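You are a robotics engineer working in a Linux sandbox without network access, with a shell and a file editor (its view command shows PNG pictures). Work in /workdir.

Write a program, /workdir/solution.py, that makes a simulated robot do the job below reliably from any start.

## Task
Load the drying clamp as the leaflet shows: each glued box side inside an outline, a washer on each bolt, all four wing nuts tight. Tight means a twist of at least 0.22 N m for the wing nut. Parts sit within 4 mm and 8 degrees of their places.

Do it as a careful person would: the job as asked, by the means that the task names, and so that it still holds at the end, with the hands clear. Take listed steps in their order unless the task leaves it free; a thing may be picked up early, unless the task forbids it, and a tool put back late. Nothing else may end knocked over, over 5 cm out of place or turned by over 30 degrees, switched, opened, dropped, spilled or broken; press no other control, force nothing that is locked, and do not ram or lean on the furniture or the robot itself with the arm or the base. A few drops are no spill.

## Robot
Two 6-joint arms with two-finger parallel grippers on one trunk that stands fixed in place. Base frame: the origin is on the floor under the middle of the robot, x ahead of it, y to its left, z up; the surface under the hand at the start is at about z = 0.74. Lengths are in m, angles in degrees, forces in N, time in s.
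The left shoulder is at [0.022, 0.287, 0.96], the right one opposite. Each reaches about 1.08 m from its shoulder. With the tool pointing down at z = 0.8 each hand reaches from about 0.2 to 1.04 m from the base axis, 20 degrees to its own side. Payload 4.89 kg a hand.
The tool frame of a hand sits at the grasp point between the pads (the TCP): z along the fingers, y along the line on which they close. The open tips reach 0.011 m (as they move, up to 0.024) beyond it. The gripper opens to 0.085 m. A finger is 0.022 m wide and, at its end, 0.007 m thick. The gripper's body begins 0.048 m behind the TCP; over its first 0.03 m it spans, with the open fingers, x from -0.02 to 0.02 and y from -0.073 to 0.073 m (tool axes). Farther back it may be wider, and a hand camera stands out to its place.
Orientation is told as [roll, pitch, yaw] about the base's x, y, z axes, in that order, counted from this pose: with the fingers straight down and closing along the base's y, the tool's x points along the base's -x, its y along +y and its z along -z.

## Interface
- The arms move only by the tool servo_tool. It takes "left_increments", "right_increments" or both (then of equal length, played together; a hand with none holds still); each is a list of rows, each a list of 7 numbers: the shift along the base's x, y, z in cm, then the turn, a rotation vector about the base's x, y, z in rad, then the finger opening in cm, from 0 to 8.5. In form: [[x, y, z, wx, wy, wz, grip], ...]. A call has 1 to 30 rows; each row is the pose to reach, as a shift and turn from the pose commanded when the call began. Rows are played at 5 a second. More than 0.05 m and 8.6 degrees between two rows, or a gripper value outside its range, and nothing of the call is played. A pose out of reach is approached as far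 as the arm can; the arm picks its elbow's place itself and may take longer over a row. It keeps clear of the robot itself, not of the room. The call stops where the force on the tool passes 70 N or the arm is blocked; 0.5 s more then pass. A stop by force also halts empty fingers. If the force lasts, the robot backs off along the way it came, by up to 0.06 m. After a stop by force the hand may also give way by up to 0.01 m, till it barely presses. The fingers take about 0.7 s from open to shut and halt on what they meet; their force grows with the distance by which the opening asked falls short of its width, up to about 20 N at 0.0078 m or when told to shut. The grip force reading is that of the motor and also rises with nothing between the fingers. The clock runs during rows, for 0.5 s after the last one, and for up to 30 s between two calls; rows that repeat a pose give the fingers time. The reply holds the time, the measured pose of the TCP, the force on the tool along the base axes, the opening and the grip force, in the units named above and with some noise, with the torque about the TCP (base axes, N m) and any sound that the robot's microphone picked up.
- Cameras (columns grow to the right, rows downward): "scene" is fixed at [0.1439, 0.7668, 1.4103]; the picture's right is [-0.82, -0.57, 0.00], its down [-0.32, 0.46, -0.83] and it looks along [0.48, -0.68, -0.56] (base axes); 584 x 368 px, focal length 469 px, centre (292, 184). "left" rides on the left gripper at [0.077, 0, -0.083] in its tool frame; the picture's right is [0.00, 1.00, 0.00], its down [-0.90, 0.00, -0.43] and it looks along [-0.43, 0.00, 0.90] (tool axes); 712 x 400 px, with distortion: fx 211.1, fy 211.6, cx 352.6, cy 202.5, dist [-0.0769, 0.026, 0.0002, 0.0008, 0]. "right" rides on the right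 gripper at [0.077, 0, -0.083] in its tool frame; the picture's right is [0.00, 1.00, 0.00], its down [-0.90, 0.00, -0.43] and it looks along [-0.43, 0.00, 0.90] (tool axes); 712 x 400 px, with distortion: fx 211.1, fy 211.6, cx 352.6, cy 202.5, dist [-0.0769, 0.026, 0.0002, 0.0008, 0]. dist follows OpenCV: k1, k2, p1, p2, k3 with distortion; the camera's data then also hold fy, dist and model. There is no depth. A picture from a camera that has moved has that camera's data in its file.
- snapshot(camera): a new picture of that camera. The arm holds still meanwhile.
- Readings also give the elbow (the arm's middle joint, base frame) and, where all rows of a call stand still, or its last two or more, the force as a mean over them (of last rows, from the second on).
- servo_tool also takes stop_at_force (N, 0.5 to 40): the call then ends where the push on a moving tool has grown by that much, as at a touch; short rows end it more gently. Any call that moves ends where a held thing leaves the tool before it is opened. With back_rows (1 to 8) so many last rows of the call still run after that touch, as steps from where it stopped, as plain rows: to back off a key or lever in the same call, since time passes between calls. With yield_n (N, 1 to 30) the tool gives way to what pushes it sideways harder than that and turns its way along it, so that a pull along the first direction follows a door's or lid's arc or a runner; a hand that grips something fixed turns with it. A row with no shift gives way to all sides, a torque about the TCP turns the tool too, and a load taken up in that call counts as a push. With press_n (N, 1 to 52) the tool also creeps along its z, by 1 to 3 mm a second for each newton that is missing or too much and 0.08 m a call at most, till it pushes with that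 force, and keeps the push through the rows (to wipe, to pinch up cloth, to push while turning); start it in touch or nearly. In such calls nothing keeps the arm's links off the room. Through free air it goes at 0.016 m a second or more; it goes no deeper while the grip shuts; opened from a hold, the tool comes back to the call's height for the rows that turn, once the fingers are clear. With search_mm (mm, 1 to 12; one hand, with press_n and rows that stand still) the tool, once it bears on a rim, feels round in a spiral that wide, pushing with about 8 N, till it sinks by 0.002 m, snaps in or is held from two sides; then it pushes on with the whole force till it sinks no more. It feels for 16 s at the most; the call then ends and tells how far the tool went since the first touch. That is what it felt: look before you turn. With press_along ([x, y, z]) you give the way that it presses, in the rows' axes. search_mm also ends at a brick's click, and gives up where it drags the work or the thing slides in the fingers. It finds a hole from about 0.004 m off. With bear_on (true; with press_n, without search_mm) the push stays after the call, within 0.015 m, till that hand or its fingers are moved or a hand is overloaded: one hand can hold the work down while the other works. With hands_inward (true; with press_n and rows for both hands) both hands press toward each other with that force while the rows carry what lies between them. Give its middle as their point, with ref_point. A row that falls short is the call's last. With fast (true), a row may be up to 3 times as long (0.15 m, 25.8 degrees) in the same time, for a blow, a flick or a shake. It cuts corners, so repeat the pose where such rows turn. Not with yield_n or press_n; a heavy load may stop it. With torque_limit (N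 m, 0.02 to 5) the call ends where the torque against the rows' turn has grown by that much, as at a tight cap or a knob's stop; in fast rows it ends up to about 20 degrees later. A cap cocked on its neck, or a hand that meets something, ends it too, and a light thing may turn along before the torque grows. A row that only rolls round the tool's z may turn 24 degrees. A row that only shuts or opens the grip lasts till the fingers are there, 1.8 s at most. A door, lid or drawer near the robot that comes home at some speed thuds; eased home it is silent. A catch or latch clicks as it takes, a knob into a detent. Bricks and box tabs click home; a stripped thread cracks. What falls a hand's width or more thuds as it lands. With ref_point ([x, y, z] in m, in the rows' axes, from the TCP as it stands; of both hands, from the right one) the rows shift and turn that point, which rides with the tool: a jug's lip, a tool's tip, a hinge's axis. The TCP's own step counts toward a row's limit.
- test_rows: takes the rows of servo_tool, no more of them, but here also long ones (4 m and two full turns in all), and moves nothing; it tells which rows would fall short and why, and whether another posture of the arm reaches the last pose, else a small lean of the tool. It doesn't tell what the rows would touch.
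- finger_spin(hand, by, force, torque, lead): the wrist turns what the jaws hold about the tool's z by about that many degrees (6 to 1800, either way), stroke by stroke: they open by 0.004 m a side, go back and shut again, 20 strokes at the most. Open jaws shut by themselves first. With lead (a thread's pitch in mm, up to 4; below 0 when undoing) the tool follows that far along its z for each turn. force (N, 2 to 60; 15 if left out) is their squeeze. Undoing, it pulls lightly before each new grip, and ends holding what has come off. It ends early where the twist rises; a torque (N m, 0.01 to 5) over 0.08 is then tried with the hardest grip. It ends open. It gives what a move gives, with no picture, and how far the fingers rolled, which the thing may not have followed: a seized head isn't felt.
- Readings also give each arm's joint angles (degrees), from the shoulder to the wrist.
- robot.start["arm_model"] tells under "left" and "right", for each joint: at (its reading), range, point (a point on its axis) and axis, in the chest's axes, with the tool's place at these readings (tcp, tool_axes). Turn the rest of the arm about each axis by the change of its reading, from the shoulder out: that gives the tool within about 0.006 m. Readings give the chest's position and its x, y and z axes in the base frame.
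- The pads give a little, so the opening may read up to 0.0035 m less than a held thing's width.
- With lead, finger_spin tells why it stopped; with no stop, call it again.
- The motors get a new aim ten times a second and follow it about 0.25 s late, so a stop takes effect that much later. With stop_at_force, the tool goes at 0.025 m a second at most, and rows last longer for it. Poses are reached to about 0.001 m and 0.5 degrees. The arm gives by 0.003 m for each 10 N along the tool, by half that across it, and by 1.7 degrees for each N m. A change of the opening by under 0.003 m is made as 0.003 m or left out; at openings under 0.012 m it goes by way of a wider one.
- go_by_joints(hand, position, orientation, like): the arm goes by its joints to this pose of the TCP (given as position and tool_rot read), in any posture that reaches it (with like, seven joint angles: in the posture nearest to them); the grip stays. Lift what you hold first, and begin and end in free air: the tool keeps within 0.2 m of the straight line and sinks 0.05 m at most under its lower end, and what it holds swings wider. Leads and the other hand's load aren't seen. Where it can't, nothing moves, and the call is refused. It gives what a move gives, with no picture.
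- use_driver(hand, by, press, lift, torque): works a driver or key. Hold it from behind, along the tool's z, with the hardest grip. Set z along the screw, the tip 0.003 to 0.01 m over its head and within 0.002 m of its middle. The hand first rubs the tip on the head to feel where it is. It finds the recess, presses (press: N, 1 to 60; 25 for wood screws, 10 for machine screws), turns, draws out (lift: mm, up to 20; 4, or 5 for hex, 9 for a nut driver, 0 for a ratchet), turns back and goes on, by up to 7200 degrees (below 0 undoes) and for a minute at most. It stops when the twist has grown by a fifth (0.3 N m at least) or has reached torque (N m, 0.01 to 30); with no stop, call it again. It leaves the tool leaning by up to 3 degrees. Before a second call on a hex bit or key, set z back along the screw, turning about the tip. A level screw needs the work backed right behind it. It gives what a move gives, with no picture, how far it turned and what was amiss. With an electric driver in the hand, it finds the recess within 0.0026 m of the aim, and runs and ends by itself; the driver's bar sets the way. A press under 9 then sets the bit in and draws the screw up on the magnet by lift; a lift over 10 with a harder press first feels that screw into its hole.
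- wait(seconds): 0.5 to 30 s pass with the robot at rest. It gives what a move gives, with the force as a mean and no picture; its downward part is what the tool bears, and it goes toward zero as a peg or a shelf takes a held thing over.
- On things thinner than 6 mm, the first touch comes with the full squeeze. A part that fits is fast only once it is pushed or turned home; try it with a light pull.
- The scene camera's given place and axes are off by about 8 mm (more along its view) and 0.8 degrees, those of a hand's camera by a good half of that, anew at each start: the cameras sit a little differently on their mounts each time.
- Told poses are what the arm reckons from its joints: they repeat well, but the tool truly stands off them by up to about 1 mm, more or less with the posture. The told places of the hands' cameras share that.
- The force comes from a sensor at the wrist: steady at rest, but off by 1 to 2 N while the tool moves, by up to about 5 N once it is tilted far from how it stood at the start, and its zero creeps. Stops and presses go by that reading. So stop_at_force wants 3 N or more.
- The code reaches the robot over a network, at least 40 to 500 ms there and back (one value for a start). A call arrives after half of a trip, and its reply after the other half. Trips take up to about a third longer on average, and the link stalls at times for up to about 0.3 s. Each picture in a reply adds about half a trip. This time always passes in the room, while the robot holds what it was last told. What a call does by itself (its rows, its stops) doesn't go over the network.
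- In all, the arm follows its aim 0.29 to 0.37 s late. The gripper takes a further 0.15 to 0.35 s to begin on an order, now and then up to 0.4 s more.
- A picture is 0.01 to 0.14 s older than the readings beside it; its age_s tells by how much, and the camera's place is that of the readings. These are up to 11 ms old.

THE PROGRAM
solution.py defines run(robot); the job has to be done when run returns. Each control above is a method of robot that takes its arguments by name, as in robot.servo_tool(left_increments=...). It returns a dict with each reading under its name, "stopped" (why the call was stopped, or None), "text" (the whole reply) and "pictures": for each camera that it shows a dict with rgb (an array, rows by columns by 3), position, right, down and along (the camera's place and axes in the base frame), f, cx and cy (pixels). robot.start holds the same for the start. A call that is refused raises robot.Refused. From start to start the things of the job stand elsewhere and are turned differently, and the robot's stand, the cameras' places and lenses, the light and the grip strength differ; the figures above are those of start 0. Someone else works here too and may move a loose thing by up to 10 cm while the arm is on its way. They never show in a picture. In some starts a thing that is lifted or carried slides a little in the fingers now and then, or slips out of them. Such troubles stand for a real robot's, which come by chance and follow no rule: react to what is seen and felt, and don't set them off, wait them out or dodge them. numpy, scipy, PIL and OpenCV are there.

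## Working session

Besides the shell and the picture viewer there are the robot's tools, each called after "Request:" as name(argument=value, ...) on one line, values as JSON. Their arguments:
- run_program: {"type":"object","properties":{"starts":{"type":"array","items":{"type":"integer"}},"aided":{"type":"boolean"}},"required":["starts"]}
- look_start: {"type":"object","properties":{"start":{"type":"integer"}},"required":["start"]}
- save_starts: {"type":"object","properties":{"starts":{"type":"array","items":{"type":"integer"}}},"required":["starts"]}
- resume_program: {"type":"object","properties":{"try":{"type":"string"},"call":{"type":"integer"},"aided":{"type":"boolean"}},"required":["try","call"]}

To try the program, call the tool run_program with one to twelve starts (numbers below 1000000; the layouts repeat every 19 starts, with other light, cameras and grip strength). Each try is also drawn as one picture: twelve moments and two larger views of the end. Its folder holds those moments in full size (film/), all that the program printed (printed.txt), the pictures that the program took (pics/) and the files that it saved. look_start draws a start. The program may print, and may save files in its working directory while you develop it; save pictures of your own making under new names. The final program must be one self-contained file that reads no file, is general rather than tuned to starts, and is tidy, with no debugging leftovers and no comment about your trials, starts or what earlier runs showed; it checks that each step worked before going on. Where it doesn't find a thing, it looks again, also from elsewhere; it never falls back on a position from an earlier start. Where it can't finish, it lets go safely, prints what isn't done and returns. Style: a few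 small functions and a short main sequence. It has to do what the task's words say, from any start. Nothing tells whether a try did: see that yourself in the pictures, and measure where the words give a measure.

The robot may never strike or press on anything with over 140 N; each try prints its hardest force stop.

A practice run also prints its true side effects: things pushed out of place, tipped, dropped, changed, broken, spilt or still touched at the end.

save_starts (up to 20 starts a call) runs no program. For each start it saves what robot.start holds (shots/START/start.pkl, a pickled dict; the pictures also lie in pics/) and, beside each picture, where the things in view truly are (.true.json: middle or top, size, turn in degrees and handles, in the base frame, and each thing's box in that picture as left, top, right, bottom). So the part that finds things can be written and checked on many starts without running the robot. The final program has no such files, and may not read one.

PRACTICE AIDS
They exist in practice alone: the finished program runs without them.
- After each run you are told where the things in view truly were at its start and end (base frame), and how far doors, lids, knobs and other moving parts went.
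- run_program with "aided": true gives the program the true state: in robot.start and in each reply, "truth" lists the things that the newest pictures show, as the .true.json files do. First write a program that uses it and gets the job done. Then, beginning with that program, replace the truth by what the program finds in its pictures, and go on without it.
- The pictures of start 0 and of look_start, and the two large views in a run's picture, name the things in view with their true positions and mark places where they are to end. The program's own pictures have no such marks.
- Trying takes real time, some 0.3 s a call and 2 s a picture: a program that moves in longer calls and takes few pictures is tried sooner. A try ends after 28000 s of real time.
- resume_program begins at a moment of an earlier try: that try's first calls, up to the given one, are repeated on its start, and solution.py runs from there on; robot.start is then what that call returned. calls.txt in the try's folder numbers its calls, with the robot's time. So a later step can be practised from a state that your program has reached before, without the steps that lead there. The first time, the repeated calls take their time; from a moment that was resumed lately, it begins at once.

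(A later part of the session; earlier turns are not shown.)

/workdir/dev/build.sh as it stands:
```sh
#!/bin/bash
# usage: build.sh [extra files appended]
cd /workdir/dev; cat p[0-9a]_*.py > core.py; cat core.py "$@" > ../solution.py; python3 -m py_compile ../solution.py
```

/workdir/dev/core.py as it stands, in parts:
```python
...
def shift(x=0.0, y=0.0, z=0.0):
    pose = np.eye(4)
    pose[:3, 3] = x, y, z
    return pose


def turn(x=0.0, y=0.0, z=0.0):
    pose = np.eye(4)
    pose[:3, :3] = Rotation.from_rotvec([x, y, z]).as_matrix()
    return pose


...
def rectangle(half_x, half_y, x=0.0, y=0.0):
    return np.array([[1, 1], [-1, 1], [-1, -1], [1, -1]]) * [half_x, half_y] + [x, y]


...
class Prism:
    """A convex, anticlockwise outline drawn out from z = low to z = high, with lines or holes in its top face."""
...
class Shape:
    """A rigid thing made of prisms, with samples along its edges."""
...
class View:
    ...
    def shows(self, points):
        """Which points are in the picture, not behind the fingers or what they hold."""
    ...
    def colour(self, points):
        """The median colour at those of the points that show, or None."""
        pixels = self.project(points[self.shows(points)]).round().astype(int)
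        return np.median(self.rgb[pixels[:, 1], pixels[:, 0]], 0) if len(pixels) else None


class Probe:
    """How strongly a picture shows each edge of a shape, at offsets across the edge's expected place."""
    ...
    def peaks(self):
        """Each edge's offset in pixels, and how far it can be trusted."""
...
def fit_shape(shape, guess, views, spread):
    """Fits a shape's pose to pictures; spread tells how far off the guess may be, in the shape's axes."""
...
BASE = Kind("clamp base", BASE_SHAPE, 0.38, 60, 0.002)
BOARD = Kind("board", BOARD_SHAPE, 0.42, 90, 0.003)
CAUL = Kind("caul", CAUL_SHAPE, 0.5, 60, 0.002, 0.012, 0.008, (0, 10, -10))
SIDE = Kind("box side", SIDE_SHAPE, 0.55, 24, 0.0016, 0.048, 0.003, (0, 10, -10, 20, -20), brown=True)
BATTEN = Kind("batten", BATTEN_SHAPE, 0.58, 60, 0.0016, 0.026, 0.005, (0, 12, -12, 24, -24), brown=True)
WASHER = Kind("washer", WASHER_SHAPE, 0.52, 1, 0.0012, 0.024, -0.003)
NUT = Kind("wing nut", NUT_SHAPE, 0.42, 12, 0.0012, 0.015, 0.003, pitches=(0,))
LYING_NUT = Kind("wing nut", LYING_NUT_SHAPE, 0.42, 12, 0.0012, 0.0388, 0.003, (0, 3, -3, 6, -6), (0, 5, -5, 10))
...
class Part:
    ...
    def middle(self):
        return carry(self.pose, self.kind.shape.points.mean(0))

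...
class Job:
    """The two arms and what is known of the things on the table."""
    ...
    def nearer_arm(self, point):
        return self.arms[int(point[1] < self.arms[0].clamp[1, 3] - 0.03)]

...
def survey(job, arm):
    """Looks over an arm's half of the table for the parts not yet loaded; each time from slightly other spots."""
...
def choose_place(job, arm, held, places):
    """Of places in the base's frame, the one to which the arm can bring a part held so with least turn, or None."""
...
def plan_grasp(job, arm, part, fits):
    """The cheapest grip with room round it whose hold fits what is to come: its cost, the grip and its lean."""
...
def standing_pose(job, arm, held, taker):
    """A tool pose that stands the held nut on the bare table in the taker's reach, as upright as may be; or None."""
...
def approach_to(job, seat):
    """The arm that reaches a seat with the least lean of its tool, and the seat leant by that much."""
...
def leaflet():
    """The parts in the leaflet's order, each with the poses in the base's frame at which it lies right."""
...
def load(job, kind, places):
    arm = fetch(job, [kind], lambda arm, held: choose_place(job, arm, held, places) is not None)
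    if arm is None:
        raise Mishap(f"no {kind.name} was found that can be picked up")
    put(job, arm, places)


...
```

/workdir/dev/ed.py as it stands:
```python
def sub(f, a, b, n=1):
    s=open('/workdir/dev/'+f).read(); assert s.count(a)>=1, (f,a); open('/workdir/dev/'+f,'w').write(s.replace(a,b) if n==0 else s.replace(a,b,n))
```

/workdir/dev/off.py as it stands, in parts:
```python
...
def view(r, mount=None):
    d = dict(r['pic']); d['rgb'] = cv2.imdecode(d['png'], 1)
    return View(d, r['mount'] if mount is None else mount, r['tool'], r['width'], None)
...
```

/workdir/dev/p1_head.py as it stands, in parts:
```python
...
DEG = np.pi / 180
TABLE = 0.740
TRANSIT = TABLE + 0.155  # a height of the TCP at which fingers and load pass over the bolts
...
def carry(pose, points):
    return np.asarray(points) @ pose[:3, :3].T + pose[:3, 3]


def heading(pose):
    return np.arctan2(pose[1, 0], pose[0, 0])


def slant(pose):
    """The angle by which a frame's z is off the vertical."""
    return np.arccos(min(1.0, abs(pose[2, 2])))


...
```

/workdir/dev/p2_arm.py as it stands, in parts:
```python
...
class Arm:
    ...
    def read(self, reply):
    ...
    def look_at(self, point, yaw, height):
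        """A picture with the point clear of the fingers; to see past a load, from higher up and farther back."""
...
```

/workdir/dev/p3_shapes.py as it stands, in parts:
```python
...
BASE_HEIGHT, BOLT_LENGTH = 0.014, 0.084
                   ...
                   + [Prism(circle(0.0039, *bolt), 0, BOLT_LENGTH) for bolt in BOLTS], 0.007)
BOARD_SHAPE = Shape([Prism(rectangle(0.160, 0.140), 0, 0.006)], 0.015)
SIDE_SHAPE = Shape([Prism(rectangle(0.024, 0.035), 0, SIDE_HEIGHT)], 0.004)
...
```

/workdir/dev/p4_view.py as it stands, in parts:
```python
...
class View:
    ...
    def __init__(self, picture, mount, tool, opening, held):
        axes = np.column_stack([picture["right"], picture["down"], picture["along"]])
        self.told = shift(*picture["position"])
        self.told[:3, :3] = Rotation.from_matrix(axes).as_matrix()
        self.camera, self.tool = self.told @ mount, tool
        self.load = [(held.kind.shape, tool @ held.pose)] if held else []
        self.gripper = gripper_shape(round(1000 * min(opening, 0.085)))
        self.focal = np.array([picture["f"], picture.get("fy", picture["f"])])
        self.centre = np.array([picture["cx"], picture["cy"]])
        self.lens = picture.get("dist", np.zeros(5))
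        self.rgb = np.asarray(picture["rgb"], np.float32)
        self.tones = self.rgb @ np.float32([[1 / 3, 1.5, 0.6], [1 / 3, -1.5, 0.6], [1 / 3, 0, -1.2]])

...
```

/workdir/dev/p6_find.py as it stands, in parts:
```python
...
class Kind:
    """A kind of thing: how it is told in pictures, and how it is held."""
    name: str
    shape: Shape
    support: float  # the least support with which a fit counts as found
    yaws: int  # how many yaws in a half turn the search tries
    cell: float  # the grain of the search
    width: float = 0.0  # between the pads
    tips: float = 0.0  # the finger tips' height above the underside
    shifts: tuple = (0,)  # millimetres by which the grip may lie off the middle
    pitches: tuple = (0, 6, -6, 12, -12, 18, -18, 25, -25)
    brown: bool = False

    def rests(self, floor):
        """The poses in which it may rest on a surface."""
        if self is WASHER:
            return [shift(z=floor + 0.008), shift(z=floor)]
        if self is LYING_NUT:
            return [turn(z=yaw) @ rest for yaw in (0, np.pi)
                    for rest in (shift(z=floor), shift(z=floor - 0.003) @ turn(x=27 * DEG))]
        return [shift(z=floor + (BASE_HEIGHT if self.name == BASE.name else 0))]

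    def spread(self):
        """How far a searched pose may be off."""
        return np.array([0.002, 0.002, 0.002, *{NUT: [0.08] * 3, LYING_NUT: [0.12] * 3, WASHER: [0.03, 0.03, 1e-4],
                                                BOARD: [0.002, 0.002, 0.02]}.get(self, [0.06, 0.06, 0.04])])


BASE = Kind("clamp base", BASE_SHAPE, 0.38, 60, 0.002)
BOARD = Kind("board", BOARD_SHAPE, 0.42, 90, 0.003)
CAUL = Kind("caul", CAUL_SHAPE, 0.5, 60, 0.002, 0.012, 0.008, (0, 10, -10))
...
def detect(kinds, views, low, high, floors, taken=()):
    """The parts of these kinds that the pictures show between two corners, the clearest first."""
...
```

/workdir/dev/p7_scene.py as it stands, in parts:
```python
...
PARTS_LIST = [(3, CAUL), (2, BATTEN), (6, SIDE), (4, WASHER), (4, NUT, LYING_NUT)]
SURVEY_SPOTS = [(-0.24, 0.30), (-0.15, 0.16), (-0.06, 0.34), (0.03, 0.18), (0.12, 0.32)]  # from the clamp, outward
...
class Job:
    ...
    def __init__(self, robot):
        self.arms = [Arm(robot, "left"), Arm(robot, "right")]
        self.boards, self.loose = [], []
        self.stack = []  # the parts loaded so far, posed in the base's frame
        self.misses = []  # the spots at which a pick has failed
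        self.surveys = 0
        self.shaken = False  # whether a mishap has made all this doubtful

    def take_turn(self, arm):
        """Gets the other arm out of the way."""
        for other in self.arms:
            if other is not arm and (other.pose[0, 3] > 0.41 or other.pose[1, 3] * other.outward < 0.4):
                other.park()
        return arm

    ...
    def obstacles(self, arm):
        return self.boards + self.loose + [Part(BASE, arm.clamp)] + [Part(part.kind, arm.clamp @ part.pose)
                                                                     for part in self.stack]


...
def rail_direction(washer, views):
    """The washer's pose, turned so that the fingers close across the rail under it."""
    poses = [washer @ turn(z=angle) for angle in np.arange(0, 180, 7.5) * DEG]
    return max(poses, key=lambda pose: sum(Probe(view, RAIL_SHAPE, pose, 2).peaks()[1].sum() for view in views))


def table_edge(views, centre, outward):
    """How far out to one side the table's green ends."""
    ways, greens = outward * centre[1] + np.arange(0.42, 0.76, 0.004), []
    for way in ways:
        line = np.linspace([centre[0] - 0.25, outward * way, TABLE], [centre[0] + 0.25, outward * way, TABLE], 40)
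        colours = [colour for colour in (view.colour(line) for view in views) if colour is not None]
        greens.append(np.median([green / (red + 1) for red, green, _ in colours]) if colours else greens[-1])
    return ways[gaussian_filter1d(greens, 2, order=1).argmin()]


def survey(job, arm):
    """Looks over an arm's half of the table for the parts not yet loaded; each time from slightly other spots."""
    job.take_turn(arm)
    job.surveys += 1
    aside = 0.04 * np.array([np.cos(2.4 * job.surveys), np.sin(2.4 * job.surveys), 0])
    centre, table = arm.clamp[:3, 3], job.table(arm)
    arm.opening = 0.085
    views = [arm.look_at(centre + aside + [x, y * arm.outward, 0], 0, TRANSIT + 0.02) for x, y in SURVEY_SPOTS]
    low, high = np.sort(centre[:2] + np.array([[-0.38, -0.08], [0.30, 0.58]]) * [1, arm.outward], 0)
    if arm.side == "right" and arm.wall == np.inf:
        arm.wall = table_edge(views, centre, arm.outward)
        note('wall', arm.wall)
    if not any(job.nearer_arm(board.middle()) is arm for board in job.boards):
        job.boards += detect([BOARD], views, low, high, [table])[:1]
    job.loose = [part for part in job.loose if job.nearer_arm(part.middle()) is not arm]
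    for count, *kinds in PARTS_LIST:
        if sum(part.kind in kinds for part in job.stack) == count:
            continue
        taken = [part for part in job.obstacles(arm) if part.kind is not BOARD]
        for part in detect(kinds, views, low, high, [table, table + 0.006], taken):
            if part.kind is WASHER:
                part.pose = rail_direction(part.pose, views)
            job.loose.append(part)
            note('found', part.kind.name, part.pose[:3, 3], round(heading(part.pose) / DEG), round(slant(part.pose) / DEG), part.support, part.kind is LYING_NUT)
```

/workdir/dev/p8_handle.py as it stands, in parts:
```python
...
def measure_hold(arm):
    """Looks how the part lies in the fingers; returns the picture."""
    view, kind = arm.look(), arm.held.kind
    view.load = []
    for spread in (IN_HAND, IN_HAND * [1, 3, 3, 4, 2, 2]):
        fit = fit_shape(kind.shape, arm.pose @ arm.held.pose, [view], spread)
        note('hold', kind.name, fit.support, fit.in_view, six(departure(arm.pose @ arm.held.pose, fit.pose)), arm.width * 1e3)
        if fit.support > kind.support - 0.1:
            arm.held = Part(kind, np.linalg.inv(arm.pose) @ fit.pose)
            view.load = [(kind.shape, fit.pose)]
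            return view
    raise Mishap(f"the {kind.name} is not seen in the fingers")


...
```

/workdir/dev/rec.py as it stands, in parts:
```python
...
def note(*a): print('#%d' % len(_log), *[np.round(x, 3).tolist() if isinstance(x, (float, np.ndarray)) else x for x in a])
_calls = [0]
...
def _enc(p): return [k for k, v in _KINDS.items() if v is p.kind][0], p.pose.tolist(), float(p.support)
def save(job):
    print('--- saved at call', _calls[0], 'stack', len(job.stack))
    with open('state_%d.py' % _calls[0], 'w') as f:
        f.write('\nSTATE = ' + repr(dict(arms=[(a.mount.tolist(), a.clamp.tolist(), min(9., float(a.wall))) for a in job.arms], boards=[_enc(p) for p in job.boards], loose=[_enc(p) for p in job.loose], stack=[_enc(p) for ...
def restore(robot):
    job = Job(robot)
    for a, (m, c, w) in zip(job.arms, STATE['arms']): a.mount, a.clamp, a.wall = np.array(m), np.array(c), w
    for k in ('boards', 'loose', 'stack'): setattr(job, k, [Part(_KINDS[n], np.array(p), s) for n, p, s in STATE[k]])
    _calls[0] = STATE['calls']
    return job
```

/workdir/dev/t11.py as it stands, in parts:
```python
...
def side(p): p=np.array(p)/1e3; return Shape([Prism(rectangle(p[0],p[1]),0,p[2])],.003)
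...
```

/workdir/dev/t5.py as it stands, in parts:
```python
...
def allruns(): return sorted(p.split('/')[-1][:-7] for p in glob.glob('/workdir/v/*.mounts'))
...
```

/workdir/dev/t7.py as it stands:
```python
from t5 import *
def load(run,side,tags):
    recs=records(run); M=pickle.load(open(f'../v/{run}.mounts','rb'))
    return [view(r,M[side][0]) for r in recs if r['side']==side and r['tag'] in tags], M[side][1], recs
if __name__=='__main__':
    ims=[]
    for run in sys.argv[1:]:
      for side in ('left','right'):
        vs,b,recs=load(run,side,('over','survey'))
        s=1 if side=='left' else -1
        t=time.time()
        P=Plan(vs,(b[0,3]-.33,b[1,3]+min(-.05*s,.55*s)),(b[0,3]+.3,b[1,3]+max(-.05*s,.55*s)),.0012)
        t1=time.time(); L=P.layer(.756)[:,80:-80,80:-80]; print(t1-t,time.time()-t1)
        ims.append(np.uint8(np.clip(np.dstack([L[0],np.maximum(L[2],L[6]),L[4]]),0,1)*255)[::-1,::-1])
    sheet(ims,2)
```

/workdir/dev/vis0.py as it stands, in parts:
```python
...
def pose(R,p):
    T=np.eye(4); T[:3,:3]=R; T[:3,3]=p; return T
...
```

```bash
cd /workdir/dev; cat > t19.py <<'EOF'
# offline survey of the datasets -> v/RUN.scene
from t8 import *
import core
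core.note=lambda *a:None
class FakeRobot:
    start={f'{s}_{k}':v for s in ('left','right') for k,v in dict(tool_rot=[0,0,0],position=[.4,.42 if s=='left' else -.42,1],width=.085,ft_force=[0]*3,ft_torque=[0]*3).items()}
KINDS=dict(BASE=BASE, BOARD=BOARD, CAUL=CAUL, SIDE=SIDE, BATTEN=BATTEN, WASHER=WASHER, NUT=NUT, LYING_NUT=LYING_NUT)
def enc(p): return [k for k, v in KINDS.items() if v is p.kind][0], p.pose, p.support
def scene(run):
    d=pickle.load(open(f'../v/{run}.scene','rb')); job=Job(FakeRobot())
    for a,c in zip(job.arms,d['clamps']): a.clamp=c
    job.arms[1].wall=d['wall']
    job.boards,job.loose=[[Part(KINDS[n],p,s) for n,p,s in d[k]] for k in ('boards','loose')]
    return job
if __name__=='__main__':
  for run in allruns()[int(sys.argv[1])::2]:
    job=Job(FakeRobot()); job.take_turn=lambda a:a; V={}
    for arm in job.arms:
        vs,b,recs=load(run,arm.side,('over','survey'))
        for v in vs: v.camera=shift(z=.0011)@v.camera; v.tool=shift(z=.0011)@v.tool
        arm.clamp=shift(z=.0011)@b; V[arm.side]=vs
    if job.arms[0].clamp[:3,0]@job.arms[1].clamp[:3,0]<0: job.arms[1].clamp=job.arms[1].clamp@turn(z=np.pi)
    for arm in job.arms:
        it=iter(V[arm.side][-5:]+V[arm.side][:5]); arm.look_at=lambda *a:next(it)
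        survey(job,arm)
    print(run,len(vs),'wall %.3f'%job.arms[1].wall,[round(b.pose[1,3]+job.arms[1].wall,3).item() for b in job.boards],[(k,[round(p.support,2).item() for p in job.loose if p.kind is KINDS[k]]) for k in list(KINDS)[2:]],flush=True)
    pickle.dump(dict(clamps=[a.clamp for a in job.arms],wall=job.arms[1].wall,boards=[enc(p) for p in job.boards],loose=[enc(p) for p in job.loose]),open(f'../v/{run}.scene','wb'))
EOF
export OMP_NUM_THREADS=1; (python3 t19.py 0 > ../v/o0.txt 2>&1 &  python3 t19.py 1 > ../v/o1.txt 2>&1; wait); cat ../v/o0.txt ../v/o1.txt | tr -d "'"
```

```text
009_start18 4 wall 0.597 [0.879, 0.318] [(CAUL, [0.62, 0.6, 0.7]), (SIDE, [0.84, 0.84, 0.82, 0.82, 0.8, 0.75]), (BATTEN, [0.78, 0.72]), (WASHER, [0.77, 0.72, 0.72, 0.66, 0.53]), (NUT, [0.57, 0.51, 0.51, 0.49, 0.44, 0.44]), (LYING_NUT, [0.56, 0.51, 0.46, 0.43])]
010_start20 4 wall 0.594 [0.875, 0.317] [(CAUL, [0.78, 0.76, 0.8]), (SIDE, [0.81, 0.77, 0.75, 0.75, 0.71, 0.69]), (BATTEN, [0.78, 0.73]), (WASHER, [0.75, 0.72, 0.72, 0.68]), (NUT, [0.46]), (LYING_NUT, [0.56, 0.56, 0.45])]
010_start22 4 wall 0.692 [0.876, 0.314] [(CAUL, [0.8, 0.79, 0.63]), (SIDE, [0.81, 0.75, 0.73, 0.61, 0.58, 0.56]), (BATTEN, [0.78, 0.64]), (WASHER, [0.69, 0.65, 0.65, 0.61, 0.53]), (NUT, [0.45]), (LYING_NUT, [0.67, 0.66, 0.58, 0.53])]
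010_start24 4 wall 0.593 [0.594, 0.315] [(CAUL, [0.78, 0.77, 0.82]), (SIDE, [0.93, 0.83, 0.79, 0.77, 0.74, 0.72]), (BATTEN, [0.72, 0.72]), (WASHER, [0.78, 0.77, 0.74, 0.72]), (NUT, [0.64]), (LYING_NUT, [0.58, 0.58, 0.53])]
010_start26 4 wall 0.643 [0.595, 0.314] [(CAUL, [0.86, 0.84, 0.77]), (SIDE, [0.76, 0.76, 0.75, 0.7, 0.7, 0.69]), (BATTEN, [0.89, 0.75]), (WASHER, [0.74, 0.72, 0.67, 0.67]), (NUT, [0.67]), (LYING_NUT, [0.66, 0.66, 0.61, 0.45, 0.43, 0.42])]
010_start28 4 wall 0.596 [0.878, 0.301] [(CAUL, [0.85, 0.81, 0.69]), (SIDE, [0.9, 0.7, 0.7, 0.69, 0.68, 0.67]), (BATTEN, [0.88, 0.8]), (WASHER, [0.7, 0.68, 0.67, 0.65]), (NUT, [0.44]), (LYING_NUT, [0.68, 0.58, 0.58, 0.47, 0.44])]
011_start30 4 wall 0.594 [0.877, 0.595] [(CAUL, [0.83, 0.78, 0.83]), (SIDE, [0.8, 0.79, 0.78, 0.77, 0.73, 0.71, 0.58]), (BATTEN, [0.75, 0.74]), (WASHER, [0.77, 0.75, 0.71, 0.71]), (NUT, [0.49]), (LYING_NUT, [0.62, 0.6, 0.56, 0.43])]
011_start32 4 wall 0.644 [0.875, 0.302] [(CAUL, [0.88, 0.83, 0.85]), (SIDE, [0.85, 0.84, 0.83, 0.81, 0.79, 0.74]), (BATTEN, [0.9, 0.79]), (WASHER, [0.76, 0.76, 0.75, 0.74, 0.54]), (NUT, [0.59, 0.57, 0.43, 0.42]), (LYING_NUT, [0.63, 0.46, 0.46, 0.45, 0.43, 0.42, 0.42])]
011_start34 4 wall 0.593 [0.595, 0.315] [(CAUL, [0.85, 0.8, 0.78]), (SIDE, [0.83, 0.81, 0.8, 0.8, 0.79, 0.77]), (BATTEN, [0.78, 0.77]), (WASHER, [0.68, 0.67, 0.66, 0.66]), (NUT, [0.57, 0.51]), (LYING_NUT, [0.55, 0.51, 0.43, 0.44])]
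011_start36 4 wall 0.646 [0.879, 0.317] [(CAUL, [0.82, 0.77, 0.76]), (SIDE, [0.83, 0.81, 0.79, 0.76, 0.76, 0.75]), (BATTEN, [0.82, 0.7]), (WASHER, [0.75, 0.74, 0.73, 0.7]), (NUT, [0.56, 0.45, 0.43]), (LYING_NUT, [0.58, 0.57, 0.44, 0.45])]
009_start19 4 wall 0.594 [0.877, 0.315] [(CAUL, [0.87, 0.79, 0.81]), (SIDE, [0.87, 0.86, 0.86, 0.82, 0.82, 0.79]), (BATTEN, [0.81, 0.77]), (WASHER, [0.75, 0.75, 0.73, 0.7]), (NUT, [0.62]), (LYING_NUT, [0.57, 0.54, 0.47, 0.47, 0.44, 0.43])]
010_start21 4 wall 0.593 [0.874, 0.315] [(CAUL, [0.84, 0.78, 0.72]), (SIDE, [0.84, 0.77, 0.75, 0.75, 0.73, 0.67]), (BATTEN, [0.81, 0.78]), (WASHER, [0.73, 0.72, 0.69, 0.67]), (NUT, [0.42]), (LYING_NUT, [0.68, 0.65, 0.61, 0.45])]
010_start23 4 wall 0.594 [0.596, 0.317] [(CAUL, [0.85, 0.8, 0.78]), (SIDE, [0.75, 0.72, 0.71, 0.69, 0.68, 0.63]), (BATTEN, [0.82, 0.79]), (WASHER, [0.72, 0.7, 0.66, 0.64]), (NUT, [0.58]), (LYING_NUT, [0.68, 0.65, 0.51])]
010_start25 4 wall 0.692 [0.874, 0.317] [(CAUL, [0.83, 0.83, 0.74]), (SIDE, [0.8, 0.77, 0.73, 0.72, 0.69, 0.67]), (BATTEN, [0.91, 0.76]), (WASHER, [0.79, 0.73, 0.68, 0.67]), (NUT, [0.61]), (LYING_NUT, [0.69, 0.62, 0.52, 0.42])]
010_start27 4 wall 0.596 [0.599, 0.319] [(CAUL, [0.83, 0.83, 0.77]), (SIDE, [0.9, 0.89, 0.82, 0.82, 0.81, 0.7]), (BATTEN, [0.78, 0.77]), (WASHER, [0.76, 0.75, 0.74, 0.71]), (NUT, []), (LYING_NUT, [0.65, 0.64, 0.63, 0.55, 0.55, 0.47, 0.44, 0.44])]
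011_start29 4 wall 0.597 [0.881, 0.319] [(CAUL, [0.79, 0.74, 0.78]), (SIDE, [0.85, 0.81, 0.73, 0.72, 0.71, 0.67]), (BATTEN, [0.76, 0.67]), (WASHER, [0.79, 0.71, 0.7, 0.65]), (NUT, []), (LYING_NUT, [0.58, 0.58, 0.56, 0.52, 0.42])]
011_start31 4 wall 0.593 [0.876, 0.315] [(CAUL, [0.77, 0.74, 0.8]), (SIDE, [0.85, 0.84, 0.83, 0.8, 0.79, 0.77]), (BATTEN, [0.81, 0.75]), (WASHER, [0.76, 0.73, 0.69, 0.67]), (NUT, []), (LYING_NUT, [0.6, 0.58, 0.57, 0.55, 0.47, 0.46, 0.43])]
011_start33 4 wall 0.594 [0.597, 0.316] [(CAUL, [0.85, 0.77, 0.69]), (SIDE, [0.74, 0.74, 0.71, 0.69, 0.64, 0.63]), (BATTEN, [0.8, 0.74]), (WASHER, [0.72, 0.67, 0.63, 0.62]), (NUT, [0.54]), (LYING_NUT, [0.67, 0.62, 0.59, 0.45])]
011_start35 4 wall 0.594 [0.877, 0.316] [(CAUL, [0.79, 0.73, 0.76]), (SIDE, [0.94, 0.9, 0.83, 0.76, 0.76, 0.75]), (BATTEN, [0.78, 0.77]), (WASHER, [0.76, 0.74, 0.73, 0.71]), (NUT, [0.53]), (LYING_NUT, [0.63, 0.58, 0.58, 0.46, 0.44, 0.43, 0.42])]
```

```bash
cd /workdir/dev; cat > t20.py <<'EOF'
from t19 import *
def per_view(shape,pose,views):
    out=[]
    for v in views:
        p=Probe(v,shape,pose,2)  if v.shows(carry(pose,shape.points)).sum()>10 else None
        if p is None or len(p.points)<.5*p.expected: continue
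        o,t=p.peaks(); out.append(round(float(np.mean(t*np.exp(-o**2/1.5))),2))
    return sorted(out)[::-1]
T=[];F=[]
for run in allruns():
    job=scene(run); V={}
    for arm in job.arms:
        vs,b,recs=load(run,arm.side,('over','survey'))
        for v in vs: v.camera=shift(z=.0011)@v.camera; v.tool=shift(z=.0011)@v.tool
        V[arm.side]=vs
    for p in job.loose:
        if p.kind in (NUT,LYING_NUT) or p.support<.6:
            arm=job.nearer_arm(p.middle()); d=p.middle()-arm.clamp[:3,3]
            true=-.22<d[0]<0 and .05<d[1]<.32
            (T if true else F).append((run[9:],p.kind.name[:4],d[:2].round(2).tolist(),round(float(p.support),2),per_view(p.kind.shape,p.pose,V[arm.side])))
print(len(T))
for t in sorted(T,key=lambda t:t[3])[:14]: print('T',*t)
for t in sorted(F,key=lambda t:-t[3])[:40]: print('F',*t)
EOF
python3 t20.py
```

```text
73
T 21 wing [-0.16, 0.21] 0.42 [0.51, 0.26]
T 36 wing [-0.01, 0.23] 0.45 [0.51, 0.47, 0.37]
T 20 wing [-0.07, 0.21] 0.46 [0.6, 0.43, 0.41]
T 32 wing [-0.1, 0.22] 0.46 [0.48, 0.44]
T 30 wing [-0.08, 0.22] 0.49 [0.56, 0.51, 0.37]
T 18 wing [-0.01, 0.24] 0.51 [0.57, 0.51, 0.41]
T 18 wing [-0.11, 0.24] 0.51 [0.54, 0.5, 0.46]
T 23 wing [-0.16, 0.16] 0.51 [0.46]
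T 34 wing [-0.14, 0.2] 0.51 [0.57, 0.4]
T 34 wing [-0.06, 0.16] 0.51 [0.63, 0.61, 0.41]
T 25 wing [-0.13, 0.18] 0.52 [0.57, 0.52, 0.46]
T 29 wing [-0.05, 0.18] 0.52 [0.64, 0.52, 0.46]
T 22 wing [-0.14, 0.25] 0.53 [0.54, 0.49]
T 24 wing [-0.13, 0.21] 0.53 [0.62, 0.39]
F 18 caul [-0.07, 0.42] 0.6 [0.79, 0.62, 0.52]
F 22 box  [-0.17, -0.46] 0.58 [0.59]
F 30 box  [-0.17, -0.34] 0.58 [0.62]
F 22 box  [-0.14, -0.35] 0.56 [0.58, 0.56]
F 27 wing [0.2, -0.06] 0.55 [0.67, 0.48]
F 32 wash [0.28, 0.0] 0.54 [0.37, 0.06]
F 18 wash [0.22, -0.15] 0.53 [0.55, 0.52, 0.43]
F 22 wash [0.24, -0.11] 0.53 [0.51]
F 18 wing [0.24, -0.1] 0.51 [0.58, 0.43, 0.36]
F 18 wing [0.27, -0.1] 0.49 [0.57, 0.34]
F 19 wing [0.19, -0.13] 0.47 [0.48, 0.48, 0.43]
F 19 wing [0.24, -0.09] 0.47 [0.58, 0.4, 0.33]
F 27 wing [0.21, -0.14] 0.47 [0.56, 0.35]
F 28 wing [0.28, 0.02] 0.47 [0.54, 0.26]
F 31 wing [0.17, -0.13] 0.47 [0.5, 0.46, 0.42]
F 18 wing [0.24, -0.12] 0.46 [0.53, 0.51, 0.34]
F 31 wing [0.24, -0.08] 0.46 [0.56, 0.47, 0.24]
F 32 wing [0.23, -0.12] 0.46 [0.47, 0.44]
F 35 wing [0.24, -0.08] 0.46 [0.54, 0.44, 0.29]
F 20 wing [0.22, -0.06] 0.45 [0.49, 0.34]
F 21 wing [0.21, -0.07] 0.45 [0.59, 0.34, 0.3]
F 22 wing [0.21, -0.1] 0.45 [0.38]
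F 26 wing [0.2, -0.12] 0.45 [0.51, 0.39, 0.29]
F 32 wing [0.27, -0.26] 0.45 [0.45, 0.45, 0.45]
F 33 wing [0.2, -0.22] 0.45 [0.42, 0.38, 0.35]
F 36 wing [0.25, -0.02] 0.45 [0.36, 0.19]
F 18 wing [0.25, -0.05] 0.44 [0.51, 0.33]
F 18 wing [0.29, -0.07] 0.44 [0.46, 0.4]
F 19 wing [0.25, -0.15] 0.44 [0.5, 0.46, 0.32]
F 27 wing [0.14, -0.08] 0.44 [0.51, 0.39, 0.37]
F 27 wing [0.14, -0.11] 0.44 [0.48, 0.44, 0.44, 0.42]
F 28 wing [0.01, 0.25] 0.44 [0.59, 0.38, 0.37, 0.26]
F 28 wing [0.25, -0.1] 0.44 [0.47, 0.4]
F 34 wing [0.22, -0.08] 0.44 [0.52, 0.4, 0.29]
F 35 wing [0.25, -0.11] 0.44 [0.49, 0.38, 0.36]
F 36 wing [0.24, 0.06] 0.44 [0.45, 0.4]
F 18 wing [0.26, 0.0] 0.43 [0.29, 0.11]
F 19 wing [0.21, -0.03] 0.43 [0.47, 0.44, 0.35]
F 26 wing [0.2, -0.05] 0.43 [0.47, 0.41, 0.39]
F 30 wing [0.21, -0.13] 0.43 [0.5, 0.41, 0.37, 0.33]
```

```bash
cd /workdir/dev; cat > t21.py <<'EOF'
from t19 import *
def pale_begins(views, start, end, across):
    points = np.linspace(start, end, 80)
    tones = []
    for point in points:
        colours = [view.colour(np.linspace(point - across, point + across, 40)) for view in views]
        tones.append(np.median([colour.min() for colour in colours if colour is not None] or tones[-1:]))
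    return points[gaussian_filter1d(tones, 1.5, order=1).argmax()]
for run in allruns():
    job=scene(run); V={}
    for arm in job.arms:
        V[arm.side]=load(run,arm.side,('over','survey'))[0]
    c=job.arms[0].clamp[:3,3]*[1,1,0]+[0,0,TABLE]
    foot=pale_begins(V['left'],c+[.06,0,0],c+[.3,0,0],np.array([0,.1,0]))
    foot2=pale_begins(V['right'],c+[.06,0,0],c+[.3,0,0],np.array([0,.1,0]))
    wall=pale_begins(V['right'],c+[0,-.44,0],c+[0,-.76,0],np.array([.25,0,0]))
    b=[b for b in job.boards if abs(b.pose[1,3]-c[1])>.15][0]
    best=(0,)
    if run[-2:] in ('19','22','26'):
      for lean in range(40,76,3):
        for w in (.2,.205,.21):
          for L in (.27,.297):
            sh=Shape([Prism(rectangle(L/2,w,L/2),0,.002)],.01)
            f=fit_shape(sh,shift(foot[0],.6+wall[1],TABLE)@turn(y=-lean*DEG),V['left']+V['right'],[.003,.005,.002,.002,.02,.005])
            if f.support>best[0]: best=(f.support,lean,w,L,fmt(f.pose))
    print(run,(foot-c)[0].round(3),(foot[0]-b.pose[0,3]).round(3),(foot2[0]-b.pose[0,3]).round(3),wall[1].round(3),round(job.arms[1].wall,3),(c[1]-wall[1]).round(3),best)
EOF
python3 t21.py
```

```text
009_start18 0.212 0.178 0.181 -0.596 0.597 0.578 (0,)
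009_start19 0.169 0.17 0.17 -0.597 0.594 0.61 (np.float64(0.775042768369907), 55, 0.21, 0.297, '0.8482 0.0025 0.7413 r-0.1 p-58.6 y0.09')
010_start20 0.151 0.178 0.178 -0.594 0.594 0.606 (0,)
010_start21 0.133 0.171 0.171 -0.597 0.593 0.606 (0,)
010_start22 0.151 0.173 0.173 -0.696 0.692 0.606 (np.float64(0.7572694819902123), 58, 0.2, 0.27, '0.9484 -0.0863 0.7425 r0.2 p-59.6 y-0.02')
010_start23 0.154 0.17 0.17 -0.598 0.594 0.594 (0,)
010_start24 0.127 0.173 0.17 -0.599 0.593 0.59 (0,)
010_start25 0.197 0.182 0.185 -0.695 0.692 0.578 (0,)
010_start26 0.185 0.173 0.17 -0.648 0.643 0.59 (np.float64(0.7439078617794065), 64, 0.21, 0.297, '0.7980 -0.0484 0.7430 r0.1 p-60.0 y0.07')
010_start27 0.121 0.17 0.17 -0.599 0.596 0.602 (0,)
010_start28 0.224 0.171 0.171 -0.596 0.596 0.57 (0,)
011_start29 0.157 0.177 0.177 -0.597 0.597 0.586 (0,)
011_start30 0.139 0.173 0.173 -0.598 0.594 0.598 (0,)
011_start31 0.151 0.178 0.178 -0.598 0.593 0.618 (0,)
011_start32 0.188 0.176 0.176 -0.644 0.644 0.622 (0,)
011_start33 0.194 0.18 0.177 -0.599 0.594 0.586 (0,)
011_start34 0.145 0.167 0.17 -0.596 0.593 0.614 (0,)
011_start35 0.169 0.17 0.173 -0.595 0.594 0.61 (0,)
011_start36 0.212 0.172 0.172 -0.65 0.646 0.59 (0,)
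```

```bash
cd /workdir/dev; python3 - <<'EOF'
from ed import sub
s=open('p7_scene.py').read()
a=s.index('def table_edge'); b=s.index('def survey')
s=s[:a]+'''def pale_begins(views, start, end, across):
    """The point on the way from start to end at which the table gives way to something pale."""
    points, tones = np.linspace(start, end, 80), []
    for point in points:
        colours = [view.colour(np.linspace(point - across, point + across, 40)) for view in views]
        tones.append(np.median([colour.min() for colour in colours if colour is not None] or tones[-1:] or 0))
    return points[gaussian_filter1d(tones, 1.5, order=1).argmax()]


def survey(job, arm):
    """Looks over an arm's half of the table for the parts not yet loaded; each time from slightly other spots."""
    job.take_turn(arm).opening = 0.085
    job.surveys += 1
    aside = 0.04 * np.array([np.cos(2.4 * job.surveys), np.sin(2.4 * job.surveys), 0])
    centre, table = arm.clamp[:3, 3] - [0, 0, BASE_HEIGHT], job.table(arm)
    views = [arm.look_at(centre + aside + [x, y * arm.outward, 0], 0, TRANSIT + 0.02) for x, y in SURVEY_SPOTS]
    if not job.fixed:
        foot = pale_begins(views, centre + [0.06, 0, 0], centre + [0.30, 0, 0], [0, 0.1, 0])
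        job.fixed.append(Part(LEAFLET, shift(*foot)))
    if arm.side == "right" and arm.wall == np.inf:
        arm.wall = -pale_begins(views, centre - [0, 0.44, 0], centre - [0, 0.76, 0], [0.25, 0, 0])[1]
        note('wall', arm.wall, job.fixed[0].pose[:3, 3])
    for view in views:
        view.screens.append((LEAFLET_SHAPE, job.fixed[0].pose))
    low, high = np.sort(centre[:2] + np.array([[-0.38, -0.08], [0.30, 0.58]]) * [1, arm.outward], 0)
    if not any(job.nearer_arm(board.middle()) is arm for board in job.fixed[1:]):
        job.fixed += detect([BOARD], views, low, high, [table], [Part(BASE, arm.clamp)])[:1]
    job.loose = [part for part in job.loose if job.nearer_arm(part.middle()) is not arm]
    for count, *kinds in PARTS_LIST:
        if sum(part.kind in kinds for part in job.stack) == count:
            continue
        for part in detect(kinds, views, low, high, [table, table + 0.006], job.loose + [Part(BASE, arm.clamp)]):
            if part.kind is WASHER:
                part.pose = rail_direction(part.pose, views)
            job.loose.append(part)
            note('found', part.kind.name, part.pose[:3, 3], round(heading(part.pose) / DEG), round(slant(part.pose) / DEG), part.support, part.kind is LYING_NUT)
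'''
s=s.replace('self.boards, self.loose = [], []','self.fixed, self.loose = [], []  # the leaflet and the boards; the parts still to be loaded').replace('self.boards + self.loose','self.fixed + self.loose')
open('p7_scene.py','w').write(s)
sub('p4_view.py','self.load','self.screens',0)
sub('p8_handle.py','view.load','view.screens',0)
sub('p3_shapes.py','BOARD_SHAPE =','LEAFLET_SHAPE = Shape([Prism(rectangle(0.15, 0.235, 0.15), -0.03, 0, turn(y=-60 * DEG))], 0.015)\nBOARD_SHAPE =')
sub('p6_find.py','BOARD = Kind(','LEAFLET = Kind("leaflet", LEAFLET_SHAPE)\nBOARD = Kind(')
sub('p6_find.py','''    support: float  # the least support with which a fit counts as found
    yaws: int  # how many yaws in a half turn the search tries
    cell: float  # the grain of the search''','''    support: float = 0.0  # the least support with which a fit counts as found
    yaws: int = 1  # how many yaws in a half turn the search tries
    cell: float = 0.002  # the grain of the search''')
sub('rec.py',"boards=[_enc(p) for p in job.boards]","fixed=[_enc(p) for p in job.fixed]")
sub('rec.py',"('boards', 'loose'","('fixed', 'loose'")
sub('rec.py',"dict(BASE=BASE,","dict(LEAFLET=LEAFLET, BASE=BASE,")
s=open('t19.py').read().replace('job.boards','job.fixed').replace("'boards'","'fixed'").replace('boards=','fixed=').replace('dict(BASE=BASE,','dict(LEAFLET=LEAFLET, BASE=BASE,').replace('list(KINDS)[2:]','list(KINDS)[3:]'); open('t19.py','w').write(s)
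EOF
./build.sh rec.py; export OMP_NUM_THREADS=1; (python3 t19.py 0 > ../v/o0.txt 2>&1 &  python3 t19.py 1 > ../v/o1.txt 2>&1; wait); cat ../v/o0.txt ../v/o1.txt | tr -d "'" | sed 's/(CAUL.*(WASHER/(WASHER/'
```

```text
009_start18 4 wall 0.599 [0.58, 0.881, 0.32] [(WASHER, [0.77, 0.72, 0.72, 0.66]), (NUT, [0.57, 0.51]), (LYING_NUT, [0.56, 0.51])]
010_start20 4 wall 0.596 [0.608, 0.877, 0.319] [(WASHER, [0.75, 0.72, 0.72, 0.68]), (NUT, [0.46]), (LYING_NUT, [0.56, 0.56, 0.5])]
010_start22 4 wall 0.698 [0.608, 0.882, 0.32] [(WASHER, [0.69, 0.65, 0.65, 0.61]), (NUT, []), (LYING_NUT, [0.67, 0.66, 0.58, 0.53])]
010_start24 4 wall 0.599 [0.589, 0.881, 0.321] [(WASHER, [0.78, 0.77, 0.74, 0.72]), (NUT, [0.64]), (LYING_NUT, [0.58, 0.58, 0.53])]
010_start26 4 wall 0.649 [0.591, 0.987, 0.32] [(WASHER, [0.74, 0.72, 0.67, 0.67]), (NUT, [0.67]), (LYING_NUT, [0.66, 0.66, 0.61])]
010_start28 4 wall 0.598 [0.571, 0.88, 0.302] [(WASHER, [0.7, 0.68, 0.67, 0.65, 0.57]), (NUT, [0.44]), (LYING_NUT, [0.68, 0.58, 0.58])]
011_start30 4 wall 0.600 [0.6, 0.883, 0.321] [(WASHER, [0.77, 0.75, 0.71, 0.71]), (NUT, [0.49]), (LYING_NUT, [0.62, 0.6, 0.56])]
011_start32 4 wall 0.647 [0.624, 0.877, 0.305] [(WASHER, [0.76, 0.76, 0.75, 0.74]), (NUT, [0.59, 0.57, 0.47]), (LYING_NUT, [0.63, 0.46, 0.48, 0.46, 0.43])]
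011_start34 4 wall 0.599 [0.617, 0.881, 0.322] [(WASHER, [0.68, 0.67, 0.66, 0.66]), (NUT, [0.57, 0.51]), (LYING_NUT, [0.55, 0.51])]
011_start36 4 wall 0.652 [0.591, 0.885, 0.323] [(WASHER, [0.75, 0.74, 0.73, 0.7]), (NUT, [0.56, 0.45]), (LYING_NUT, [0.58, 0.57])]
009_start19 4 wall 0.600 [0.612, 0.884, 0.321] [(WASHER, [0.75, 0.75, 0.73, 0.7]), (NUT, [0.62]), (LYING_NUT, [0.58, 0.57, 0.54])]
010_start21 4 wall 0.599 [0.608, 0.88, 0.322] [(WASHER, [0.73, 0.72, 0.69, 0.67]), (NUT, [0.42]), (LYING_NUT, [0.68, 0.65, 0.61])]
010_start23 4 wall 0.596 [0.592, 0.986, 0.319] [(WASHER, [0.72, 0.7, 0.66, 0.64]), (NUT, [0.58]), (LYING_NUT, [0.68, 0.65, 0.51])]
010_start25 4 wall 0.698 [0.58, 0.879, 0.323] [(WASHER, [0.79, 0.73, 0.68, 0.67]), (NUT, [0.61]), (LYING_NUT, [0.69, 0.62, 0.52, 0.46, 0.42])]
010_start27 4 wall 0.598 [0.601, 0.882, 0.321] [(WASHER, [0.76, 0.75, 0.74, 0.71]), (NUT, [0.43]), (LYING_NUT, [0.65, 0.64, 0.63, 0.55, 0.42])]
011_start29 4 wall 0.599 [0.588, 0.883, 0.32] [(WASHER, [0.79, 0.71, 0.7, 0.65]), (NUT, []), (LYING_NUT, [0.58, 0.58, 0.56, 0.52])]
011_start31 4 wall 0.599 [0.619, 0.882, 0.321] [(WASHER, [0.76, 0.73, 0.69, 0.67]), (NUT, []), (LYING_NUT, [0.6, 0.58, 0.57, 0.55])]
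011_start33 4 wall 0.600 [0.587, 0.883, 0.322] [(WASHER, [0.72, 0.67, 0.63, 0.62]), (NUT, [0.54]), (LYING_NUT, [0.67, 0.62, 0.59, 0.46])]
011_start35 4 wall 0.596 [0.611, 0.879, 0.318] [(WASHER, [0.76, 0.74, 0.73, 0.71]), (NUT, [0.53]), (LYING_NUT, [0.63, 0.58, 0.58])]
```

```bash
cd /workdir/dev; python3 - <<'EOF'
from ed import sub
sub('p7_scene.py','''    if not any(job.nearer_arm(board.middle()) is arm for board in job.fixed[1:]):
        job.fixed += detect([BOARD], views, low, high, [table], [Part(BASE, arm.clamp)])[:1]
    job.loose = [part for part in job.loose if job.nearer_arm(part.middle()) is not arm]
''','''    job.boards, job.loose = ([part for part in parts if job.nearer_arm(part.middle()) is not arm]
                             for parts in (job.boards, job.loose))
    job.boards += detect([BOARD], views, low, high, [table], [Part(BASE, arm.clamp)])[:1]
''')
sub('p7_scene.py','''        self.fixed, self.loose = [], []  # the leaflet and the boards; the parts still to be loaded
''','''        self.leaflet, self.boards, self.loose = None, [], []
''')
sub('p7_scene.py','''    if not job.fixed:
        foot = pale_begins(views, centre + [0.06, 0, 0], centre + [0.30, 0, 0], [0, 0.1, 0])
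        job.fixed.append(Part(LEAFLET, shift(*foot)))
''','''    if job.leaflet is None:
        job.leaflet = Part(LEAFLET, shift(*pale_begins(views, centre + [0.06, 0, 0], centre + [0.3, 0, 0], [0, 0.1, 0])))
''')
sub('p7_scene.py','job.fixed[0]','job.leaflet',0)
sub('p7_scene.py','''        return self.fixed + self.loose + [Part(BASE, arm.clamp)] + [Part(part.kind, arm.clamp @ part.pose)
                                                                     for part in self.stack]''','''        loaded = [Part(part.kind, arm.clamp @ part.pose) for part in self.stack]
        return [self.leaflet, Part(BASE, arm.clamp)] + self.boards + self.loose + loaded''')
sub('rec.py',"fixed=[_enc(p) for p in job.fixed]","boards=[_enc(p) for p in [job.leaflet] + job.boards]")
sub('rec.py',"('fixed', 'loose'","('boards', 'loose'")
sub('rec.py',"    _calls[0] = STATE","    job.leaflet = job.boards.pop(0)\n    _calls[0] = STATE")
sub('t19.py',"job.fixed,job.loose=","job.boards,job.loose=")
sub('t19.py',"    return job","    job.leaflet=job.boards.pop(0)\n    return job")
sub('t19.py',"for p in job.fixed]","for p in [job.leaflet]+job.boards]")
sub('t19.py',"for b in job.fixed]","for b in job.boards]")
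EOF
./build.sh rec.py
cat > t22.py <<'EOF'
from t19 import *
core.note=lambda *a:None
for run in allruns()[int(sys.argv[1])::2]:
    job=scene(run); steps,seats=leaflet(); line=''; t=time.time()
    for kind,places in steps:
        plans=[]
        for part in job.loose:
            if part.kind is kind and part.support>kind.support+(.02 if kind is WASHER else 0)+(.04 if '30' in run else 0):
                arm=job.nearer_arm(part.middle())
                p=plan_grasp(job,arm,part,lambda held: choose_place(job,arm,held,places) is not None)
                if p: plans.append((p[0],part,p[1],p[2]))
        if plans:
            c,part,g,l=min(plans,key=lambda p:p[0]); job.loose.remove(part)
            line+=' %s%.0f'%(kind.name[-4],c)
        else: line+=' !!%s%s'%(kind.name,[(p.pose[:2,3].round(3).tolist(),round(heading(p.pose)/DEG)) for p in job.loose if p.kind is kind])
        job.stack.append(Part(kind,places[0]))
    line+=' | '
    for seat in seats:
        arm,leant=approach_to(job,seat); line+=' %s%.1f'%(arm.side[0],slant(leant)/DEG)
    for part in job.loose:
        if part.kind in (NUT,LYING_NUT):
            arm=job.nearer_arm(part.middle())
            p=plan_grasp(job,arm,part,lambda held: standing_pose(job,arm,held,job.arms[1]) is not None)
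            line+=' %s(%.2f,%s)'%('L' if part.kind is LYING_NUT else 'U',part.support,'%.0f'%p[0] if p else 'none')
    print(run[9:],line,'%.0fs'%(time.time()-t),flush=True)
EOF
export OMP_NUM_THREADS=1; (python3 t22.py 0 > ../v/o0.txt 2>&1 &  python3 t22.py 1 > ../v/o1.txt 2>&1; wait); cat ../v/o0.txt ../v/o1.txt | sort
```

```text
18  s0 s0 c0 s0 s1 c3 s1 s1 c4 t3 t3 s0 s6 s0 s6 |  r0.0 l0.0 l2.5 l0.0 U(0.57,0) L(0.56,1) U(0.51,5) L(0.51,3) 2s
19  s0 s0 c0 s0 s1 c0 s1 s4 c1 t0 t0 s0 s0 s0 s0 |  l0.0 l0.0 l0.0 l0.0 U(0.62,none) L(0.58,none) L(0.57,3) L(0.54,2) 2s
20  s0 s0 c0 s0 s0 c0 s0 s16 c2 t0 t0 s0 s0 s0 s0 |  l0.0 l0.0 l0.0 l0.0 L(0.56,none) L(0.56,0) L(0.50,1) U(0.46,0) 3s
21  s0 s0 c0 s0 s1 c0 s1 s7 c0 t0 t0 s0 s0 s0 s0 |  l0.0 l0.0 l0.0 l0.0 L(0.68,none) L(0.65,1) L(0.61,34) U(0.42,0) 3s
22  s0 s0 c0 s0 s1 c1 s2 s7 c1 t0 t6 s0 s0 s0 s0 |  l0.0 l0.0 r0.0 l0.0 L(0.67,11) L(0.66,12) L(0.58,7) L(0.53,2) 4s
23  s0 s0 c0 s0 s0 c0 s1 s1 c1 t0 t0 s0 s0 s0 s0 |  l0.0 l0.0 l0.0 l0.0 L(0.68,none) L(0.65,8) U(0.58,0) L(0.51,34) 4s
24  s0 s0 c0 s1 s1 c1 s3 s8 c1 t0 t0 s0 s0 s0 s0 |  l0.0 l0.0 l0.0 l0.0 U(0.64,0) L(0.58,43) L(0.58,0) L(0.53,0) 7s
25  s0 s0 c0 s0 s0 c0 s1 s7 c1 t0 t0 s0 s0 s0 s0 |  l0.0 l0.0 l0.0 r0.0 L(0.69,1) L(0.62,1) U(0.61,0) L(0.52,1) L(0.46,none) L(0.42,9) 2s
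26  s0 s1 c0 s1 s2 c1 s3 s7 c1 t0 t9 s0 s0 s0 s0 |  l0.0 l0.0 l0.0 l0.0 U(0.67,0) L(0.66,22) L(0.66,none) L(0.61,1) 4s
27  s0 s0 c0 s0 s1 c1 s1 s1 c1 t0 t54 s0 s6 s0 s0 |  r0.5 l0.0 l0.0 l0.0 L(0.65,2) L(0.64,26) L(0.63,3) L(0.55,2) U(0.43,none) L(0.42,none) 16s
28  s0 s0 c0 s0 s0 c0 s0 s0 c1 t1 t1 s0 s0 s11 s14 |  l0.0 l0.0 l0.0 l0.0 L(0.68,none) L(0.58,12) L(0.58,0) U(0.44,9) 4s
29  s0 s0 c0 s1 s1 c0 s1 s15 c0 t0 t0 s0 s0 s0 s0 |  l0.0 l0.0 l0.0 l0.0 L(0.58,none) L(0.58,0) L(0.56,2) L(0.52,2) 6s
30  s0 s0 c0 s1 s7 c0 s7 s32 c0 t0 t0 s0 s0 s0 s0 |  l0.0 l0.0 l0.0 l0.0 L(0.62,2) L(0.60,2) L(0.56,2) U(0.49,0) 12s
31  s0 s0 c0 s1 s1 c0 s1 s6 c1 t0 t0 s0 s6 s0 s0 |  r0.0 l0.0 l0.0 l0.0 L(0.60,3) L(0.58,34) L(0.57,2) L(0.55,2) 3s
32  s0 s0 c0 s1 s1 c0 s1 s1 c1 t0 t0 s0 s0 s0 s0 |  l0.0 l0.0 l0.0 l0.0 L(0.63,2) U(0.59,0) U(0.57,0) L(0.46,21) L(0.48,none) U(0.47,none) L(0.46,none) L(0.43,none) 4s
33  s0 s0 c0 s0 s0 c0 s1 s1 c2 t0 t0 s0 s0 s0 s0 |  l0.0 l0.0 l0.0 l0.0 L(0.67,none) L(0.62,0) L(0.59,0) U(0.54,0) L(0.46,none) 2s
34  s0 s0 c0 s0 s0 c1 s1 s1 c1 t0 t0 s0 s0 s0 s0 |  l0.0 l0.0 l0.0 l0.0 U(0.57,0) L(0.55,0) U(0.51,0) L(0.51,2) 2s
35  s0 s0 c0 s0 s0 c1 s2 s7 c1 t0 t0 s0 s0 s0 s0 |  l0.0 l0.0 l0.0 l0.0 L(0.63,13) L(0.58,12) L(0.58,2) U(0.53,0) 7s
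36  s0 s0 c0 s0 s0 c0 s1 s1 c1 t0 t3 s0 s0 s0 s0 |  l0.0 l0.0 l0.0 l0.0 L(0.58,none) L(0.57,2) U(0.56,0) U(0.45,0) 2s
```

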